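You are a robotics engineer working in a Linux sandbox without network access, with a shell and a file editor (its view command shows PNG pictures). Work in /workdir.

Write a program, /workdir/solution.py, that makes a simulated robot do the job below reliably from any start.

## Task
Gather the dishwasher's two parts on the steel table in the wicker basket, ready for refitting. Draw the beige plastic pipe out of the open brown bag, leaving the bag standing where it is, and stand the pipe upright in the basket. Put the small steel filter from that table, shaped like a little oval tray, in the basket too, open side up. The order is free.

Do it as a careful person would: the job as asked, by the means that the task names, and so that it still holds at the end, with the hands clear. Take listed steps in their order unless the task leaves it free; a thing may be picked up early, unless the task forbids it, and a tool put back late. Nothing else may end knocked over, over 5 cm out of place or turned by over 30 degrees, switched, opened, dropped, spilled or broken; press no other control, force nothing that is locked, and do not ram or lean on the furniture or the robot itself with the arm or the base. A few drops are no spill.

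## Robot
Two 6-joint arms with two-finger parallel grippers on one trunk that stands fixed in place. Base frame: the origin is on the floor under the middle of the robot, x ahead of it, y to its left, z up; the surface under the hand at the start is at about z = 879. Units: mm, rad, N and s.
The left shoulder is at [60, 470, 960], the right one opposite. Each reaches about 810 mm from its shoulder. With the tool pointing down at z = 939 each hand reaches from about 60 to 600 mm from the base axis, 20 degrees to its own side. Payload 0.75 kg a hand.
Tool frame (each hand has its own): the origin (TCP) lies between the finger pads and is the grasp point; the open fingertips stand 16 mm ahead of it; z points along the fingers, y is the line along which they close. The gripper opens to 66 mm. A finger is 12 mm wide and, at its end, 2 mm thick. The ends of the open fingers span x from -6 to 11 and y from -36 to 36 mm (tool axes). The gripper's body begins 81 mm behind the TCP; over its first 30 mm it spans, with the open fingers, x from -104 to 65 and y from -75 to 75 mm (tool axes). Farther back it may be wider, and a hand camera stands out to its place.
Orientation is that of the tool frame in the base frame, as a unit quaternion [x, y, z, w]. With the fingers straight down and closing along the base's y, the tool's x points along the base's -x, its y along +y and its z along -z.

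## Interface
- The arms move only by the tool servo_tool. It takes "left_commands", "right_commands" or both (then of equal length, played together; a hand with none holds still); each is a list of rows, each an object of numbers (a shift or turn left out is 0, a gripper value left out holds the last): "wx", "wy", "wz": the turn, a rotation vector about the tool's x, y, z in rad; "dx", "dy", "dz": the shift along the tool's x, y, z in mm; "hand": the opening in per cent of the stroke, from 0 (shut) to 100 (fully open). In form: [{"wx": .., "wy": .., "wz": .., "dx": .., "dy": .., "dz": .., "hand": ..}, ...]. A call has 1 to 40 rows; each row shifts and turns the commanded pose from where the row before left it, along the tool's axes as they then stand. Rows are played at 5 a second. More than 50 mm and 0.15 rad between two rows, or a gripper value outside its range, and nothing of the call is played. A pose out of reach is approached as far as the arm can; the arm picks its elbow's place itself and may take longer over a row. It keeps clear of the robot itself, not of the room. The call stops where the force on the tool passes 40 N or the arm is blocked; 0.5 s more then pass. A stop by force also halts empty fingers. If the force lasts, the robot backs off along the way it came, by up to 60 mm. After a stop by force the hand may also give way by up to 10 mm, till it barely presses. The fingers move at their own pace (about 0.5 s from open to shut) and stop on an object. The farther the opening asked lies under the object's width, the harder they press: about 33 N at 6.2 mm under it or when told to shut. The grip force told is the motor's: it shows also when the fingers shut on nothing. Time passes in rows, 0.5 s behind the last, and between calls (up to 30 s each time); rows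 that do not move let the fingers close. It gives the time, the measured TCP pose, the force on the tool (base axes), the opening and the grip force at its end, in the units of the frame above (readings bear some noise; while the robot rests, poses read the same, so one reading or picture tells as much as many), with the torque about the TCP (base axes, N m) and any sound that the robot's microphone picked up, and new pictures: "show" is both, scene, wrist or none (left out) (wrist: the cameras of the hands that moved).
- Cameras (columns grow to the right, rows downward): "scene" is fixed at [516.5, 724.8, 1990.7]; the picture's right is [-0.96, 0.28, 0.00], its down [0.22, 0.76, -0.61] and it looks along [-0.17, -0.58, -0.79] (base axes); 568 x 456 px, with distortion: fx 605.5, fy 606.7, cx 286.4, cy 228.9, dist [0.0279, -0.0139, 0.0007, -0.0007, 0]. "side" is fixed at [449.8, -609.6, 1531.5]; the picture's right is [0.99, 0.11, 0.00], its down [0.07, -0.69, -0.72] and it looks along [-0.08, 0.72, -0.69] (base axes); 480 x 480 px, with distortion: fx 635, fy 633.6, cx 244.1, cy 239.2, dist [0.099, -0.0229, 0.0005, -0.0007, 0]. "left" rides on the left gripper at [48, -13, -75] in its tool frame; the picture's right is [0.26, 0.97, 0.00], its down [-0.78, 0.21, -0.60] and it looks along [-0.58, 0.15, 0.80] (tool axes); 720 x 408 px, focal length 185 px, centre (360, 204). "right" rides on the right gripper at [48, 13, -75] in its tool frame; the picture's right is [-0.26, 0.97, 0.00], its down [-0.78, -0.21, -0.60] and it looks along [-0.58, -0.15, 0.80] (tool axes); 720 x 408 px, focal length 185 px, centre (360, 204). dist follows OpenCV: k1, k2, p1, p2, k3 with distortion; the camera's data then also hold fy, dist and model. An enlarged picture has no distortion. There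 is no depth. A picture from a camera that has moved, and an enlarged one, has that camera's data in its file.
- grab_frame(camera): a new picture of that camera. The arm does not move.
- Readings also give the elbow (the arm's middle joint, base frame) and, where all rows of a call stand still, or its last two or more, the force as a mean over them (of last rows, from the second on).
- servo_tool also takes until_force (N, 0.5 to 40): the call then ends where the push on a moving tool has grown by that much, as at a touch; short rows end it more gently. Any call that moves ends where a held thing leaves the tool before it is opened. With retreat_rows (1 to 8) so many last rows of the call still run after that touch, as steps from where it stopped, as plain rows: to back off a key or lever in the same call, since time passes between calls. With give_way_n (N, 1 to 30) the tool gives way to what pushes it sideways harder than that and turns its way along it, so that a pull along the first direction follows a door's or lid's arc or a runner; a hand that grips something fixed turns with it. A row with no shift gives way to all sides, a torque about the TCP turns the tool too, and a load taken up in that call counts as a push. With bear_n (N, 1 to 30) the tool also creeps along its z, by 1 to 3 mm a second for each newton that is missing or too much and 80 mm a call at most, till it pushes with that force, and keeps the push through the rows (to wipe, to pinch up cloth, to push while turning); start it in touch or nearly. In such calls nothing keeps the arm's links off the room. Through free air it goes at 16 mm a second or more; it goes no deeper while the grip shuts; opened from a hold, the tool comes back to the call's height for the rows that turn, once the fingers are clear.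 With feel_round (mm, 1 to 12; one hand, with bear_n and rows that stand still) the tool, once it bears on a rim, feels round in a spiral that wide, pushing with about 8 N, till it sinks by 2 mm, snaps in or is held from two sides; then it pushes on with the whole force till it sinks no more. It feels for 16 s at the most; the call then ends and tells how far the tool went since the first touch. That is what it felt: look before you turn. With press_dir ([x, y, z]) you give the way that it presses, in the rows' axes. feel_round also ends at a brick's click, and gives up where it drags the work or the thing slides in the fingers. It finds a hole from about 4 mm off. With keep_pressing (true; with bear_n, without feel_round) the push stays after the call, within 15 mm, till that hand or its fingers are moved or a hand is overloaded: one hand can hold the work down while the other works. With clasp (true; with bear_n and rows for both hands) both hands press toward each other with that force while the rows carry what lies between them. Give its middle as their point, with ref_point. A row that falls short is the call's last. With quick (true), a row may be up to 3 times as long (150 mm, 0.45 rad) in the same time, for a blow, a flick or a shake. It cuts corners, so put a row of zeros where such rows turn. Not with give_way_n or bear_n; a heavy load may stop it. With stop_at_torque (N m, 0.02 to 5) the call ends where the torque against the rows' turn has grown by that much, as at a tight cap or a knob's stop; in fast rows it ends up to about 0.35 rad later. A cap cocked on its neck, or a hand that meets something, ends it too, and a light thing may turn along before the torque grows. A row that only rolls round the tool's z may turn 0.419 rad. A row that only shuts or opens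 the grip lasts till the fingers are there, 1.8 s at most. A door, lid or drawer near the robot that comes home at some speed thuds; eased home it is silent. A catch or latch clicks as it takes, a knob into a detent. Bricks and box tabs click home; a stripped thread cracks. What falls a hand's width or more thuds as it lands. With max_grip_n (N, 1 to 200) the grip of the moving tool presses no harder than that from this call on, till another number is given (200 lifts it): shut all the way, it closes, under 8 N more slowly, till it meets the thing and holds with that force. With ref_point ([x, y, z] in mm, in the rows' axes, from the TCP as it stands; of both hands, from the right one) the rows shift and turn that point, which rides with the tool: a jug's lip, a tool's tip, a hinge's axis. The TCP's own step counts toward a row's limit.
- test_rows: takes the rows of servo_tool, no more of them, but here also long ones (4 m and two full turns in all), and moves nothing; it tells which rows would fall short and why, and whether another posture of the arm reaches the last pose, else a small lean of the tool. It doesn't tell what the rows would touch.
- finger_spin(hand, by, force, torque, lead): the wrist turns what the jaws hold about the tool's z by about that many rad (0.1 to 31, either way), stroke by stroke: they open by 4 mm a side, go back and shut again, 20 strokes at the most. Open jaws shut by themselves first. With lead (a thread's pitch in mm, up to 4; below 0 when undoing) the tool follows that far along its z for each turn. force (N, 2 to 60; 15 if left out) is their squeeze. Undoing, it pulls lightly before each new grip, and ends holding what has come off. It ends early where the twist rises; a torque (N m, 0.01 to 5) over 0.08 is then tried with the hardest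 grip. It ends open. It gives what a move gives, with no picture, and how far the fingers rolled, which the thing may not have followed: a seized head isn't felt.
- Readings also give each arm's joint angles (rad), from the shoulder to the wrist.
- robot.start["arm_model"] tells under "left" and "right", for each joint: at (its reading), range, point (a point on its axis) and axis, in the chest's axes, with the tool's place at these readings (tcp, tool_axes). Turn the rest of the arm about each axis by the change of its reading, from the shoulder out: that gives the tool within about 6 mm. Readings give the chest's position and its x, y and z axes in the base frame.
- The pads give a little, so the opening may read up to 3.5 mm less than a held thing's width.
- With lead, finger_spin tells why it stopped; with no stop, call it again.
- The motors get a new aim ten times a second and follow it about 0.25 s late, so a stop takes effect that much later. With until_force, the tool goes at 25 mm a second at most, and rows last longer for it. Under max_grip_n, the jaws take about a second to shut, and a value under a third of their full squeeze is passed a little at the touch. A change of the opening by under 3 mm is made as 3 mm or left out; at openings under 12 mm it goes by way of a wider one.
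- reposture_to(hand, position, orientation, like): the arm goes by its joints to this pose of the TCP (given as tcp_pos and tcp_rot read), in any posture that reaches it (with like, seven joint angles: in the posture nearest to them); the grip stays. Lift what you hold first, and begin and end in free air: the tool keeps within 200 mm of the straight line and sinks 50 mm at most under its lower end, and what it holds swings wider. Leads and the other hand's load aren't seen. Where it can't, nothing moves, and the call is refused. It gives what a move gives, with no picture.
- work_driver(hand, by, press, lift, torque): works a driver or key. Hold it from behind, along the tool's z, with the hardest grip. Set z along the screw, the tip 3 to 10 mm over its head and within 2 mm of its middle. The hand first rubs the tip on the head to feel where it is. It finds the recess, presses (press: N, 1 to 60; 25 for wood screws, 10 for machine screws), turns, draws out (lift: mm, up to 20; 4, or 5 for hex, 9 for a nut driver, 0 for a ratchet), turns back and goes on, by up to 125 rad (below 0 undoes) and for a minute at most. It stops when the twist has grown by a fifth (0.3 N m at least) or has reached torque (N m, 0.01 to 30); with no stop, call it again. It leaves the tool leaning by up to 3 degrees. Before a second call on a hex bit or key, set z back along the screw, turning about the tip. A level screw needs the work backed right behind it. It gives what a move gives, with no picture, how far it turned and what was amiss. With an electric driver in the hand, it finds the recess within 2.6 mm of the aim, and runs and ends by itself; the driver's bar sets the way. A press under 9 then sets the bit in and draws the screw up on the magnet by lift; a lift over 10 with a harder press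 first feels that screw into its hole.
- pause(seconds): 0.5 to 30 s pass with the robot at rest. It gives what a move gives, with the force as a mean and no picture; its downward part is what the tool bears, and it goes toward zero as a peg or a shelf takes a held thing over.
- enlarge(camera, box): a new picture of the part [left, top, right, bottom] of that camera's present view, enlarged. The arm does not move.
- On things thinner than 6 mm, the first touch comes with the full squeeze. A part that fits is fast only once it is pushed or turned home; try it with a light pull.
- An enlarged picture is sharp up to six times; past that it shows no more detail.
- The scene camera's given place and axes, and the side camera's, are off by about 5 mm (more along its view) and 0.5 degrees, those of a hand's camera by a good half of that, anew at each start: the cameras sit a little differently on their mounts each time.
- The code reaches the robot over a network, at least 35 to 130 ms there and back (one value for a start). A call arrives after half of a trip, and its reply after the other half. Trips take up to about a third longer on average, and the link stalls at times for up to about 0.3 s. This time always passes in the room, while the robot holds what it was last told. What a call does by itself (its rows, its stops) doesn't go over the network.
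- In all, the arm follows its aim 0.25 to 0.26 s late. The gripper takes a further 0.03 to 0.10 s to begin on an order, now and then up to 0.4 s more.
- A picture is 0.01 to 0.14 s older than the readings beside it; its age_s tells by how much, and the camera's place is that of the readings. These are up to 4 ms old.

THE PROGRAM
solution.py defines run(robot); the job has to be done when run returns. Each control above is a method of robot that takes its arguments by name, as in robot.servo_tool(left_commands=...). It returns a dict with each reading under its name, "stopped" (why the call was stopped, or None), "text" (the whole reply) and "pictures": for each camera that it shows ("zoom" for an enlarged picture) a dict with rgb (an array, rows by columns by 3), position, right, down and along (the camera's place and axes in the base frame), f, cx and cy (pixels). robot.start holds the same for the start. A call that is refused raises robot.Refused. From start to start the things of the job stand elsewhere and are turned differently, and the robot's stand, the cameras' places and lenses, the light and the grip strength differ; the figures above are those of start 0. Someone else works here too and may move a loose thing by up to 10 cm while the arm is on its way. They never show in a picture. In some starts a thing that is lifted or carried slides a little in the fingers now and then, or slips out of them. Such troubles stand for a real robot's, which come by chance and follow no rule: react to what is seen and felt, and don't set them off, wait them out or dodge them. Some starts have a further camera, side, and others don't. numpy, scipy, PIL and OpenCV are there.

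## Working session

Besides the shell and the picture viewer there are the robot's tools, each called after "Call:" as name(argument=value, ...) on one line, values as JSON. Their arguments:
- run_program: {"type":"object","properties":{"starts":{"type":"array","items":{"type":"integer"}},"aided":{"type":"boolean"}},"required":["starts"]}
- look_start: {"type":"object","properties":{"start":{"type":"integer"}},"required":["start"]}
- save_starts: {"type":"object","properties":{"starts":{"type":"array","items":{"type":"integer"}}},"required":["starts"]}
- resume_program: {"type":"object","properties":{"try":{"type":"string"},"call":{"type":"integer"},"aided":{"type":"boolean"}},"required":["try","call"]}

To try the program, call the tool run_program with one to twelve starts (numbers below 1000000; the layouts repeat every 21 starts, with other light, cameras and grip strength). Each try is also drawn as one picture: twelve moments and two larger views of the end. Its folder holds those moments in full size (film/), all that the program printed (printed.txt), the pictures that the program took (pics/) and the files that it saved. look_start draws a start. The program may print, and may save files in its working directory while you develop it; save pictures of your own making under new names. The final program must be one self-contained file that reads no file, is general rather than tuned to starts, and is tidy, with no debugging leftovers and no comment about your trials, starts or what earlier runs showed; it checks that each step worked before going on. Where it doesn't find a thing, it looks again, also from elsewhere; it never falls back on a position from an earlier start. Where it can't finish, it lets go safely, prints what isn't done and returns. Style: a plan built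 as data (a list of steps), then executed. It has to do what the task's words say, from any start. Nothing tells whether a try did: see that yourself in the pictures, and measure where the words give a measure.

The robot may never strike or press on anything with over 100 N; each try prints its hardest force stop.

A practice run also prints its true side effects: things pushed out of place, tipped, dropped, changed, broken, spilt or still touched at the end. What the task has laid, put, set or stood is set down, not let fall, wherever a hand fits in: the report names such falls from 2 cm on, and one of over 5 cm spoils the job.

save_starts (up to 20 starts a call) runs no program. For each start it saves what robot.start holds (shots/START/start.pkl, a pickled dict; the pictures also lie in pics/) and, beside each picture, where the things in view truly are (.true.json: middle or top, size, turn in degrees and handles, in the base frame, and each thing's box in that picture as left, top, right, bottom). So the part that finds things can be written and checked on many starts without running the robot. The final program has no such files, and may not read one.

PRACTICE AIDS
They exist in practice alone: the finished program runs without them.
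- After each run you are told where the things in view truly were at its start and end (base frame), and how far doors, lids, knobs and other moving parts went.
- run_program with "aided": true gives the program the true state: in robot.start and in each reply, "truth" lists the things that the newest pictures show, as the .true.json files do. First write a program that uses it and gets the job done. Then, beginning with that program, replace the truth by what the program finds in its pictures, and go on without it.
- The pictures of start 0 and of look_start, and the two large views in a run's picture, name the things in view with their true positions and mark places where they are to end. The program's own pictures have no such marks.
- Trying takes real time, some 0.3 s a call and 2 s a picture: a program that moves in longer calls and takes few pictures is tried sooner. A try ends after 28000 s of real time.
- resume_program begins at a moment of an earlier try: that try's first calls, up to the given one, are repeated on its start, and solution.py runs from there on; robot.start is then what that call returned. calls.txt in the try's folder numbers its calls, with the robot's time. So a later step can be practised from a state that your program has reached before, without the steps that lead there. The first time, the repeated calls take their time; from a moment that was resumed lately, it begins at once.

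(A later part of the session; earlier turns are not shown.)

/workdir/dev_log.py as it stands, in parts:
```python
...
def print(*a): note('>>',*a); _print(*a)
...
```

```bash
cd /workdir && cat > solution.py <<'EOF'
import numpy as np
from scipy.spatial.transform import Rotation
def run(robot):
    r=robot.start
    hand='right' if r['right_width']<45 else 'left'
    def show(r):
        t=r.get('truth') or []
        print(r['time'],r[hand+'_tcp_pos'],r[hand+'_wrist_force'],r[hand+'_width'],r['stopped'],[(x['centre'],x['tilt'],x['foot_top_z']) for x in t if x['name']==('dishwasher overflow pipe' if hand=='right' else 'dishwasher filter')])
    show(r)
    for k in range(2):
        d=Rotation.from_quat(r[hand+'_tcp_rot']).inv().apply([0,0,-1]).tolist()
        r=robot.servo_tool(**{hand+'_commands':[{'dx':0}]*15},bear_n=2,press_dir=d); show(r); print([l for l in r['text'].splitlines() if not l.startswith(('left','right','chest'))][:4])
    r=robot.servo_tool(**{hand+'_commands':[{'dx':0}]*3}); show(r)
    r=robot.servo_tool(**{hand+'_commands':[{'hand':70 if hand=='right' else 30}]*3}); show(r)
EOF
```

```text
(no output)
```

Call:
resume_program(try="015_start5", call=59, aided=true)

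```text
start 5: the program ran to its end; ended at 126 s after 4 calls; force stops 0; side effects: none; picture: runs/017_start5/film.png
truly, at the start (base frame, mm): dishwasher overflow pipe middle [460.0, -150.0, 968.0], turned 180.0 degrees; bread basket middle [563.0, 113.0, 911.0], turned -166.0 degrees; dishwasher filter middle [339.0, 187.0, 895.0], turned -21.0 degrees; bag of sugar middle [460.0, -150.0, 948.0], turned 180.0 degrees; long steel pan middle [500.0, 368.0, 929.0], turned 180.0 degrees; soup spoon middle [450.0, 488.0, 884.0], turned 180.0 degrees; spoon drawer middle [460.0, -2.0, 758.0], slid to 0.0 (shut 0.0, open 384.0)
truly, at the end (base frame, mm): dishwasher overflow pipe middle [515.0, 75.0, 969.0], turned -131.0 degrees; bread basket middle [563.0, 113.0, 911.0], turned -166.0 degrees; dishwasher filter middle [605.0, 120.0, 899.0], turned -40.0 degrees; bag of sugar middle [460.0, -150.0, 948.0], turned 180.0 degrees; fork middle [450.0, 638.0, 884.0], turned 180.0 degrees; soup spoon middle [450.0, 588.0, 884.0], turned 180.0 degrees; spoon drawer middle [460.0, -2.0, 758.0], slid to 0.0 (shut 0.0, open 384.0); fork middle [450.0, 538.0, 884.0], turned 180.0 degrees; long steel pan middle [500.0, 368.0, 929.0], turned 180.0 degrees; soup spoon middle [450.0, 488.0, 884.0], turned 180.0 degrees
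truly, parts that move: spoon drawer slides from 0 (shut) to 384 (open) mm: 0 at the start, 0 to 0 on the way, 0 at the end; ramekin drawer slides from 0 (shut) to 384 (open) mm: 0 at the start, 0 to 0 on the way, 0 at the end; hood washer spray arm turns from 0 (shut) to 360 (open) degrees: 0 at the start, 0 to 0 on the way, 0 at the end; hood washer power switch turns from 0 (shut) to 50 (open) degrees: -0 at the start, -0 to -0 on the way, -0 at the end
115.7 [517.9, 78.6, 1060.5] [-5.4, -11.6, -4.8] 35.8 None [([514.0, 74.0, 996.0], 1, [909.0, 1082.0])]
119.4 [518.0, 78.9, 1037.1] [1.4, 4.0, 5.2] 35.8 None [([515.0, 76.0, 972.0], 0, [886.0, 1058.0])]
['time: 119.4']
123.0 [518.2, 78.8, 1034.2] [3.5, 5.6, 7.4] 35.8 None [([515.0, 75.0, 969.0], 0, [883.0, 1055.0])]
['time: 123.0']
124.3 [518.1, 78.9, 1034.2] [3.2, 5.7, 6.0] 35.8 None [([515.0, 75.0, 969.0], 0, [883.0, 1055.0])]
126.1 [518.0, 79.0, 1034.0] [-0.3, -0.7, -0.4] 45.8 None [([515.0, 75.0, 969.0], 0, [883.0, 1055.0])]
```

Call:
resume_program(try="016_start17", call=25, aided=true)

```text
start 17: the program ran to its end; ended at 59 s after 4 calls; force stops 1, the hardest at 40 N; side effects: none; picture: runs/018_start17/film.png
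truly, at the start (base frame, mm): dishwasher overflow pipe middle [507.0, -100.0, 968.0], turned 180.0 degrees; bread basket middle [579.0, 73.0, 911.0], turned -2.0 degrees; dishwasher filter middle [370.0, 220.0, 895.0], turned 123.0 degrees; bag of sugar middle [507.0, -100.0, 948.0], turned 180.0 degrees; hood washer start button middle [321.0, -804.0, 740.0], slid to -0.0 (shut 0.0, open 5.0)
truly, at the end (base frame, mm): dishwasher overflow pipe middle [507.0, -100.0, 968.0], turned 180.0 degrees; bread basket middle [579.0, 73.0, 911.0], turned -2.0 degrees; dishwasher filter middle [604.0, 64.0, 899.0], turned 126.0 degrees; bag of sugar middle [507.0, -100.0, 948.0], turned 180.0 degrees; spoon drawer middle [510.0, 48.0, 758.0], slid to 0.0 (shut 0.0, open 384.0); wash rack middle [625.0, -564.0, 921.0], turned -90.0 degrees; long steel pan middle [550.0, 418.0, 929.0], turned -180.0 degrees; hood washer spray arm middle [625.0, -564.0, 808.0], turned to 0.0 degrees (shut 0.0, open 360.0); hood washer power switch middle [311.0, -414.0, 728.0], turned to -0.0 degrees (shut 0.0, open 50.0)
truly, parts that move: hood washer start button slides from 0 (shut) to 5 (open) mm: -0 at the start, -0 to -0 on the way, -0 at the end; hood washer power switch turns from 0 (shut) to 50 (open) degrees: -0 at the start, -0 to -0 on the way, -0 at the end; hood washer spray arm turns from 0 (shut) to 360 (open) degrees: 0 at the start, 0 to 0 on the way, 0 at the end; spoon drawer slides from 0 (shut) to 384 (open) mm: 0 at the start, 0 to 0 on the way, 0 at the end; ramekin drawer slides from 0 (shut) to 384 (open) mm: 0 at the start, 0 to 0 on the way, 0 at the end
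48.4 [577.1, 58.0, 946.1] [-22.5, 16.4, -8.2] 2.3 None [([602.0, 68.0, 927.0], 7, [904.0, 949.0])]
51.9 [578.6, 54.5, 918.8] [-1.8, 1.2, 2.4] 2.6 None [([603.0, 65.0, 901.0], 3, [883.0, 920.0])]
['time: 51.9', 'stops so far: 1, the hardest at 40 N']
55.5 [579.1, 53.4, 915.2] [6.8, -7.3, 6.1] 2.9 None [([604.0, 64.0, 899.0], 0, [883.0, 915.0])]
['time: 55.5', 'stops so far: 1, the hardest at 40 N']
56.7 [579.1, 53.5, 915.2] [6.8, -6.5, 5.9] 2.9 None [([604.0, 64.0, 899.0], 0, [883.0, 915.0])]
58.5 [579.0, 53.5, 915.0] [13.3, -9.8, 3.7] 20.0 None [([604.0, 64.0, 899.0], 0, [883.0, 915.0])]
```

```bash
cd /workdir && ls && cat build.sh && wc -l src/* && cat src/a_head.py src/b_kin.py
```

```text
build.sh
calls.py
chan.py
chk.py
data.py
dev_log.py
e1.py
e2.py
e3.py
e4.py
e5.py
e6.py
gaps.py
lib0.py
marks.py
mont.py
old
pics
rep.py
runs
shots
show.py
slide.py
solution.py
src
start0
summ.py
t.py
t2.py
t_dim.py
t_held.py
t_held2.py
t_pipe.py
t_pipe0.py
t_plan.py
t_show.py
t_sum.py
t_tr.py
t_tr2.py
t_vis.py
t_wrist.py
view
vis0.py
#!/bin/bash
cat src/a_head.py src/b_kin.py src/c_room.py src/d_plan.py src/e_arm.py src/f_vis.py src/g_job.py > solution.py
if [ "$1" != final ]; then echo "DROP_SIDE=${1:-False}" >> solution.py; cat dev_log.py >> solution.py; fi
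python3 -c "import ast;ast.parse(open('solution.py').read())" && wc -l solution.py
  101 src/a_head.py
   67 src/b_kin.py
  105 src/c_room.py
  111 src/d_plan.py
  124 src/e_arm.py
  312 src/f_vis.py
  441 src/g_job.py
 1261 total
"""Gather the dishwasher's filter and overflow pipe in the wicker basket.

The left hand pinches the filter by a wall and sets it down in the basket. The
right hand then takes the pipe by its cap, draws it straight out of the bag and
stands it beside the filter. Units: mm, rad, N; places are in the base frame.
"""
from dataclasses import dataclass
from functools import lru_cache
from itertools import tee
from typing import Callable

import cv2
import numpy as np
from scipy.spatial.transform import Rotation

UP = np.array([0.0, 0.0, 1.0])
TABLE = 879.0


class Setback(Exception):
    """A step did not work as planned."""


# ---------------------------------------------------------------- helpers

def soft_min(*margins):
    """Smooth minimum of margins given in mm."""
    return -5.0 * np.logaddexp.reduce(-np.array(np.broadcast_arrays(*margins)) / 5.0)


def maximise(score, centre, spread, tries=120, rounds=10):
    """Cross-entropy search for the row of parameters with the highest score."""
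    rng = np.random.default_rng(0)
    best, top = np.array(centre, float), -np.inf
    mean, cov = best, np.diag(np.square(spread))
    for _ in range(rounds):
        rows = np.vstack([best, rng.multivariate_normal(mean, cov, tries, method="svd")])
        values = score(rows)
        order = np.argsort(-values)[:tries // 6]
        best, top = rows[order[0]], values[order[0]]
        step = rows[order] - mean
        cov = 0.25 * cov + 0.75 * step.T @ step / len(step)
        mean = rows[order].mean(0)
    return best, top


def turn(axes, *angles):
    """Rotation matrices for successive turns about the named moving axes."""
    angles = np.stack(np.broadcast_arrays(*angles), -1)
    matrices = Rotation.from_euler(axes, angles.reshape(-1, len(axes))).as_matrix()
    return matrices.reshape(angles.shape[:-1] + (3, 3))


def unit(vectors):
    return vectors / (np.linalg.norm(vectors, axis=-1, keepdims=True) + 1e-9)


def wrapped(angle):
    return (angle + np.pi) % (2 * np.pi) - np.pi


def vector(x, y, z):
    return np.stack(np.broadcast_arrays(x, y, z), -1).astype(float)


@dataclass
class Pose:
    """A place and an orientation, or a batch of them."""
    pos: np.ndarray
    rot: np.ndarray

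    def __matmul__(self, other):
        return Pose(self.pos + (self.rot @ other.pos[..., None])[..., 0], self.rot @ other.rot)

    def inverse(self):
        back = np.swapaxes(self.rot, -1, -2)
        return Pose(-(back @ self.pos[..., None])[..., 0], back)

    def carry(self, points):
        """Points given in this frame, in the frame that the pose is given in."""
        return points @ np.swapaxes(self.rot, -1, -2) + self.pos[..., None, :]

    def moved(self, shift):
        return Pose(self.pos + shift, self.rot)

    @property
    def yaw(self):
        return np.arctan2(self.rot[..., 1, 0], self.rot[..., 0, 0])

    @property
    def tilt(self):
        return np.arccos(np.clip(self.rot[..., 2, 2], -1, 1))

    def righted(self):
        return Pose(self.pos, turn("Z", self.yaw))


def upright(x, y, z, yaw=0.0):
    return Pose(vector(x, y, z), turn("Z", yaw))


# ---------------------------------------------------------------- the things and the room

@dataclass(frozen=True)
class Shape:
    """An upright prism with rounded corners, with its origin in the middle of its top."""
    length: float
    width: float
    corner: float
    height: float = 0.0
    wall: float = 0.0

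    def ring(self, count, inset=0.0, depth=0.0):
        """Evenly spaced points round the shape, anticlockwise from above."""
        angle = (np.arange(97) + 0.5) * np.pi / 48
        round_ = np.c_[np.cos(angle), np.sin(angle)]
        line = round_ * (self.corner - inset) + np.sign(round_) * (np.array([self.length, self.width]) / 2 - self.corner)
        run = np.r_[0, np.cumsum(np.linalg.norm(np.diff(line, axis=0), axis=1))]
        stations = (np.arange(count) + 0.5) * run[-1] / count
        return vector(np.interp(stations, run, line[:, 0]), np.interp(stations, run, line[:, 1]), -depth)

    def hull(self):
        return np.vstack([self.ring(24), self.ring(24, depth=self.height)])

    def across(self, pose, points):
        """Signed distance of points from the outline, along the shape's top."""
        local = (points - pose.pos) @ pose.rot
        x = np.abs(local[..., 0]) - (self.length / 2 - self.corner)
        y = np.abs(local[..., 1]) - (self.width / 2 - self.corner)
        return np.hypot(np.maximum(x, 0), np.maximum(y, 0)) + np.minimum(np.maximum(x, y), 0) - self.corner

    def distance(self, pose, points):
        across, up = self.across(pose, points), (points - pose.pos) @ pose.rot[:, 2]
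        if self.wall:
            across = np.maximum(across, -self.wall - across)
        up = np.maximum(up, -self.height - up)
        return np.hypot(np.maximum(across, 0), np.maximum(up, 0)) + np.minimum(np.maximum(across, up), 0)


BASKET = Shape(238.0, 168.0, 31.0, 65.0, wall=11.0)
FILTER = Shape(92.0, 67.0, 24.0, 32.0)
PAN = Shape(325.0, 176.0, 20.0, 100.0)
BAG = Shape(91.0, 64.0, 10.0, 138.0)
PIPE = Shape(40.0, 40.0, 20.0, 172.0)
HOOD = Shape(800.0, 800.0, 1.0, 600.0)
RACK = Shape(600.0, 600.0, 1.0, 90.0)
BASKET_FLOOR, BAG_FLOOR, HOOD_EDGE = 4.0, 3.0, 1295.0
PIPE_OVER_BAG = BAG_FLOOR + PIPE.height - BAG.height
WORK_X, WORK_Y = (270.0, 790.0), (-300.0, 420.0)


def dishwasher(bag):
    """Keep-out zones for the raised hood and its rack, which lie to the right of the bag."""
    side = min(-195.0, bag.pos[1] - 45)
    return [(HOOD, upright(280 + HOOD.length / 2, side - HOOD.width / 2, HOOD_EDGE + HOOD.height)),
            (RACK, upright(320 + RACK.length / 2, side - 70 - RACK.width / 2, TABLE + RACK.height))]


def in_basket(basket, shape, x, y):
    """Top of a thing that stands on the basket's floor at x, y from its middle."""
    return basket.pos + vector(x, y, BASKET_FLOOR + shape.height - BASKET.height) @ basket.rot.T


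def wall_gap(basket, points):
    """How far points lie inside the basket's wall."""
    return -BASKET.wall - BASKET.across(basket, points)
```

```bash
cd /workdir && cat src/c_room.py src/d_plan.py
```

```text
# ---------------------------------------------------------------- the shape of an arm

UPPER_ARM = np.array([60.0, 0.0, 300.0])
FOREARM, HAND_LENGTH, FULL_REACH, FULL_OPENING = 300.0, 200.0, 604.0, 66.0
JOINT_LOW = np.array([-3.05, -1.81, 0.04, -3.05, -1.83, -3.05])
JOINT_HIGH = np.array([3.05, 1.22, 3.10, 3.05, 2.19, 3.05])
LEVEL_TOOL = turn("Y", np.pi / 2)


def aim(heading, pitch, roll=0.0):
    """Tool orientation: pitch 0 is level, pi/2 is down; roll pi puts the camera on top."""
    return turn("ZYX", heading, pitch, roll) @ LEVEL_TOOL


def box_edges(xs, ys, zs, step=11.0):
    """Points along the edges of a box."""
    lines = [np.linspace(*ends, int((ends[1] - ends[0]) / step) + 2) for ends in (xs, ys, zs)]
    grid = np.stack(np.meshgrid(*lines), -1).reshape(-1, 3)
    return grid[sum(np.isin(grid[:, i], ends) for i, ends in enumerate((xs, ys, zs))) >= 2]


class Linkage:
    """Kinematics of one arm. `skew` turns the hand as the motors tell it into the hand as it truly points."""

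    def __init__(self, hand):
        self.hand, self.side = hand, {"left": -1.0, "right": 1.0}[hand]
        self.shoulder = np.array([60.0, -470.0 * self.side, 960.0])
        self.skew = np.eye(3)

    def bearing(self, pos):
        """Direction from the shoulder to a place."""
        out = pos - self.shoulder
        return np.arctan2(out[..., 1], out[..., 0])

    def chain(self, q):
        """The tool pose as the motors tell it, the wrist and the elbow, for six joint angles."""
        waist, shoulder, elbow, twist, bend, roll = np.moveaxis(q, -1, 0)
        joint = self.shoulder + turn("ZY", self.side * waist, shoulder) @ UPPER_ARM
        forearm = turn("ZY", self.side * waist, shoulder + elbow - np.pi / 2)
        rot = forearm @ turn("XYX", self.side * twist, bend, self.side * roll) @ LEVEL_TOOL
        wrist = joint + FOREARM * forearm[..., 0]
        return Pose(wrist + HAND_LENGTH * rot[..., 2], rot), wrist, joint

    def pose(self, q):
        told = self.chain(q)[0]
        return Pose(told.pos, self.skew @ told.rot)

    def solve(self, tool):
        """Joint angles (elbow up, wrist bent forward) and the reach left to spare."""
        rot, upper = self.skew.T @ tool.rot, np.linalg.norm(UPPER_ARM)
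        wrist = tool.pos - HAND_LENGTH * rot[..., 2]
        waist, out = self.bearing(wrist), wrist - self.shoulder
        reach, rise = np.linalg.norm(out, axis=-1), np.arctan2(out[..., 2], np.hypot(out[..., 0], out[..., 1]))
        span = np.clip(reach, 60.0, FULL_REACH + 1)
        above = np.arccos((upper**2 + span**2 - FOREARM**2) / (2 * upper * span))
        below = np.arccos((FOREARM**2 + span**2 - upper**2) / (2 * FOREARM * span))
        shoulder = np.arctan2(UPPER_ARM[2], UPPER_ARM[0]) - rise - above
        m = np.swapaxes(turn("ZY", waist, below - rise), -1, -2) @ rot @ LEVEL_TOOL.T
        q = [self.side * waist, shoulder, below - rise - shoulder + np.pi / 2,
             self.side * np.arctan2(m[..., 1, 0], -m[..., 2, 0]), np.arccos(np.clip(m[..., 0, 0], -1, 1)),
             self.side * np.arctan2(m[..., 0, 1], m[..., 0, 2])]
        return np.stack(q, -1), FULL_REACH - reach

    def folded(self, heading, radius=330.0, z=1090.0, pitch=0.7):
        """A posture with the hand straight ahead of the shoulder, above all that is on the table."""
        pos = vector(*(self.shoulder[:2] + radius * np.array([np.cos(heading), np.sin(heading)])), z)
        return self.solve(Pose(pos, self.skew @ aim(heading, pitch)))[0]

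    def raised(self, tool, rise):
        """The pose that much higher, leaning outward as far as the reach demands."""
        heading = self.bearing(tool.pos)
        poses = Pose(np.tile(tool.pos + rise * UP, (30, 1)), turn("ZYZ", heading, -0.025 * np.arange(30), -heading) @ tool.rot)
        spare = self.solve(poses)[1]
        index = np.minimum(spare, 2.0).argmax()
        return Pose(poses.pos[index], poses.rot[index])

    def ease(self, tool):
        """Margin, scaled like a clearance, from full stretch, joint limits and a straight wrist."""
        q, spare = self.solve(tool)
        to_limit = np.minimum(q - JOINT_LOW, JOINT_HIGH - q).min(-1)
        return soft_min(12 + 2.5 * spare, 100 * to_limit, 90 * (q[..., 4] - 0.12))

    @lru_cache
    def parts(self, opening):
        """The gripper in its tool frame, as convex sets of points: two fingers, then the body."""
        z = np.linspace(16, -80, 11)
        half, inner, outer = (np.interp(-z, [-16, 15, 42, 58, 80], size) for size in
                              ([6, 16, 26, 27, 21], [0, 2, 4, 6, 6], [2, 13, 25, 27, 28]))
        fingers = [np.vstack([vector(edge * half, side * (opening / 2 + face), z)
                              for edge in (-1, 1) for face in (inner, outer)]) for side in (-1, 1)]
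        lens = 13 * self.side
        return fingers + [box_edges((-20, 20), (-76, 76), (-100, -72)),
                          box_edges((-114, -62), (-22, 22), (-140, -98)),
                          box_edges((39, 61), (lens - 11, lens + 11), (-87, -65)),
                          box_edges((-34, 30), (-30, 30), (-230, -100), step=25.0)]

    def clearance(self, tool, opening, obstacles):
        """Least distance from the gripper and the forearm to the obstacles."""
        points = tool.carry(np.vstack(self.parts(opening)))
        _, wrist, elbow = self.chain(self.solve(tool)[0])
        forearm = elbow[..., None, :] + np.linspace(0, 1, 6)[:, None] * (wrist - elbow)[..., None, :]
        return np.min([np.minimum(shape.distance(pose, points).min(-1), shape.distance(pose, forearm).min(-1) - 35)
                       for shape, pose in obstacles], axis=0)


# ---------------------------------------------------------------- choosing grips and places
# A grip is the tool's pose in the frame of the thing that it holds.

PINCH_DEPTH, PINCH_OPENING, RELEASE_OPENING = 5.0, 33.0, 20.0
CAP_DEPTH, DRAW_OUT, STAND_OFF, PIPE_REACH = 11.0, BAG.height + 17.0, 65.0, 785.0


def filter_grip(quarter, side, pitch, bank=0.0):
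    """The tool heads along a wall of the filter, with that wall between its fingers."""
    across = (FILTER.length if quarter % 2 else FILTER.width) / 2 - 1.5
    heading = quarter * np.pi / 2
    return Pose(turn("Z", heading) @ [0.0, side * across, -PINCH_DEPTH], turn("ZX", heading, bank) @ aim(0.0, pitch))


def filter_placement(arm, basket, grip, x, y, swing, lean):
    """Pose of the held filter on the basket's floor, leaning a little if that helps the reach."""
    spot = in_basket(basket, FILTER, x, y)
    closing = np.arctan2(-grip.rot[..., 0, 1], grip.rot[..., 1, 1])
    return Pose(spot + UP * (np.abs(np.sin(lean)) * 38)[..., None], turn("ZYZ", arm.bearing(spot) + swing, -lean, -closing))


def placement_margin(arm, basket, grip, obstacles, x, y, swing, lean):
    """How safely the filter goes down there, and how much room it leaves where the other arm can stand the pipe."""
    pose = filter_placement(arm, basket, grip, x, y, swing, lean)
    tool = pose @ grip
    spots = in_basket(basket, FILTER, *np.mgrid[-80:81:16, -45:46:15].reshape(2, -1))
    good = np.minimum(wall_gap(basket, spots) - PIPE.corner,
                      2 * (PIPE_REACH - np.linalg.norm(spots - Linkage("right").shoulder + 140 * UP, axis=1)))
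    room = np.minimum(good, FILTER.across(Pose(pose.pos[:, None], pose.rot), spots) - PIPE.corner).max(-1)
    return soft_min(arm.ease(tool), arm.clearance(tool, RELEASE_OPENING, obstacles), room,
                    wall_gap(basket, pose.carry(FILTER.ring(16))).min(-1)) - 5 * (lean / 0.25)**2


def plan_filter_grip(arm, tray, basket, obstacles):
    """The grip that suits both taking the filter and putting it in the basket."""
    options = []
    for quarter in range(4):
        swing = wrapped(tray.yaw + quarter * np.pi / 2 - arm.bearing(tray.pos))
        for side in (-1, 1) if abs(swing) < 2.0 else ():
            def score(rows):
                pitch, bank = rows[:, :2].T
                tool = tray @ filter_grip(quarter, side, pitch, bank)
                take = soft_min(arm.ease(tool), arm.clearance(tool, PINCH_OPENING, obstacles) - 3, 100 * (pitch - 0.55))
                put = placement_margin(arm, basket, filter_grip(quarter, side, pitch), obstacles, *rows[:, 2:].T)
                return soft_min(take, put, 24) - 3 * (pitch - 1.35)**2 - 4 * (bank / 0.15)**2 - 3 * (quarter % 2) - swing**2
            row, value = maximise(score, [1.1, 0, 0, 0, 0, 0], [0.25, 0.08, 30, 15, 0.4, 0.1], rounds=12)
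            options.append((value, quarter, side, *row[:2]))
    return filter_grip(*max(options)[1:])


def plan_filter_place(arm, grip, basket, obstacles):
    """Pose in which to set the held filter down."""
    row, _ = max((maximise(lambda rows: placement_margin(arm, basket, grip, obstacles, *rows.T),
                           [x, 0, 0, 0], [25, 18, 0.5, 0.1]) for x in (-35, 35)), key=lambda option: option[1])
    return filter_placement(arm, basket, grip, *row)


def pipe_grip(pitch):
    """The tool holds the cap from the side, with its camera on top."""
    return Pose(-UP * CAP_DEPTH, aim(0.0, pitch, np.pi))


def at_pipe(arm, cap, swing, grip):
    """Tool pose for an upright pipe, heading by `swing` off the line from the shoulder."""
    return Pose(cap, turn("Z", arm.bearing(cap) + swing)) @ grip


def backed_off(tool, distance=STAND_OFF, rise=15.0):
    return tool.moved(-distance * tool.rot[..., 2] + rise * UP)


def pipe_margin(arm, tool, rise, obstacles, tight=0.0):
    """How safely the hand gets to this pose from the side and rises from it, its wrist twisted one way only."""
    poses = (tool, backed_off(tool), tool.moved(rise * UP))
    return soft_min(*map(arm.ease, poses), -100 * arm.solve(tool)[0][..., 3],
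                    *(arm.clearance(pose, FULL_OPENING, obstacles) + allowance
                      for pose, allowance in zip(poses, (tight, 0, 0))))


def standing_margin(arm, grip, basket, tray, obstacles, x, y, swing):
    """How safely the pipe goes down at this spot of the basket."""
    cap = in_basket(basket, PIPE, x, y)
    free = wall_gap(basket, cap) if tray is None else np.minimum(wall_gap(basket, cap), FILTER.across(tray, cap) - 4)
    tool = at_pipe(arm, cap, swing, grip)
    return soft_min(free - PIPE.corner, pipe_margin(arm, tool, BASKET.height + 25, obstacles), 30) - 2 * swing**2


def best_of_both_ends(score, centre, spread):
    """The best row, whose first number lies along the basket, searched for from both its ends."""
    return max((maximise(score, [x, *centre], [15, *spread], tries=72) for x in (-70, 70)),
               key=lambda option: option[1])[0]


def plan_pipe_take(arm, cap, basket, tray, obstacles):
    """Tool pose at the cap, at a pitch that also suits standing the pipe in the basket."""
    def score(rows):
        swing, pitch = rows[:, 3:].T
        take = pipe_margin(arm, at_pipe(arm, cap, swing, pipe_grip(pitch)), DRAW_OUT, obstacles, tight=10.0)
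        put = standing_margin(arm, pipe_grip(pitch), basket, tray, obstacles, *rows[:, :3].T)
        return soft_min(take - 2 * swing**2, put) - 4 * (pitch - 0.5)**2
    swing, pitch = best_of_both_ends(score, [0, -0.3, -0.3, 0.3], [25, 0.2, 0.2, 0.15])[3:]
    return at_pipe(arm, cap, swing, pipe_grip(pitch))


def plan_pipe_place(arm, grip, basket, tray, obstacles):
    """Tool pose at which the held pipe stands upright on the basket's floor."""
    x, y, swing = best_of_both_ends(lambda rows: standing_margin(arm, grip, basket, tray, obstacles, *rows.T),
                                    [0, -0.3], [25, 0.2])
    return at_pipe(arm, in_basket(basket, PIPE, x, y), swing, grip)
```

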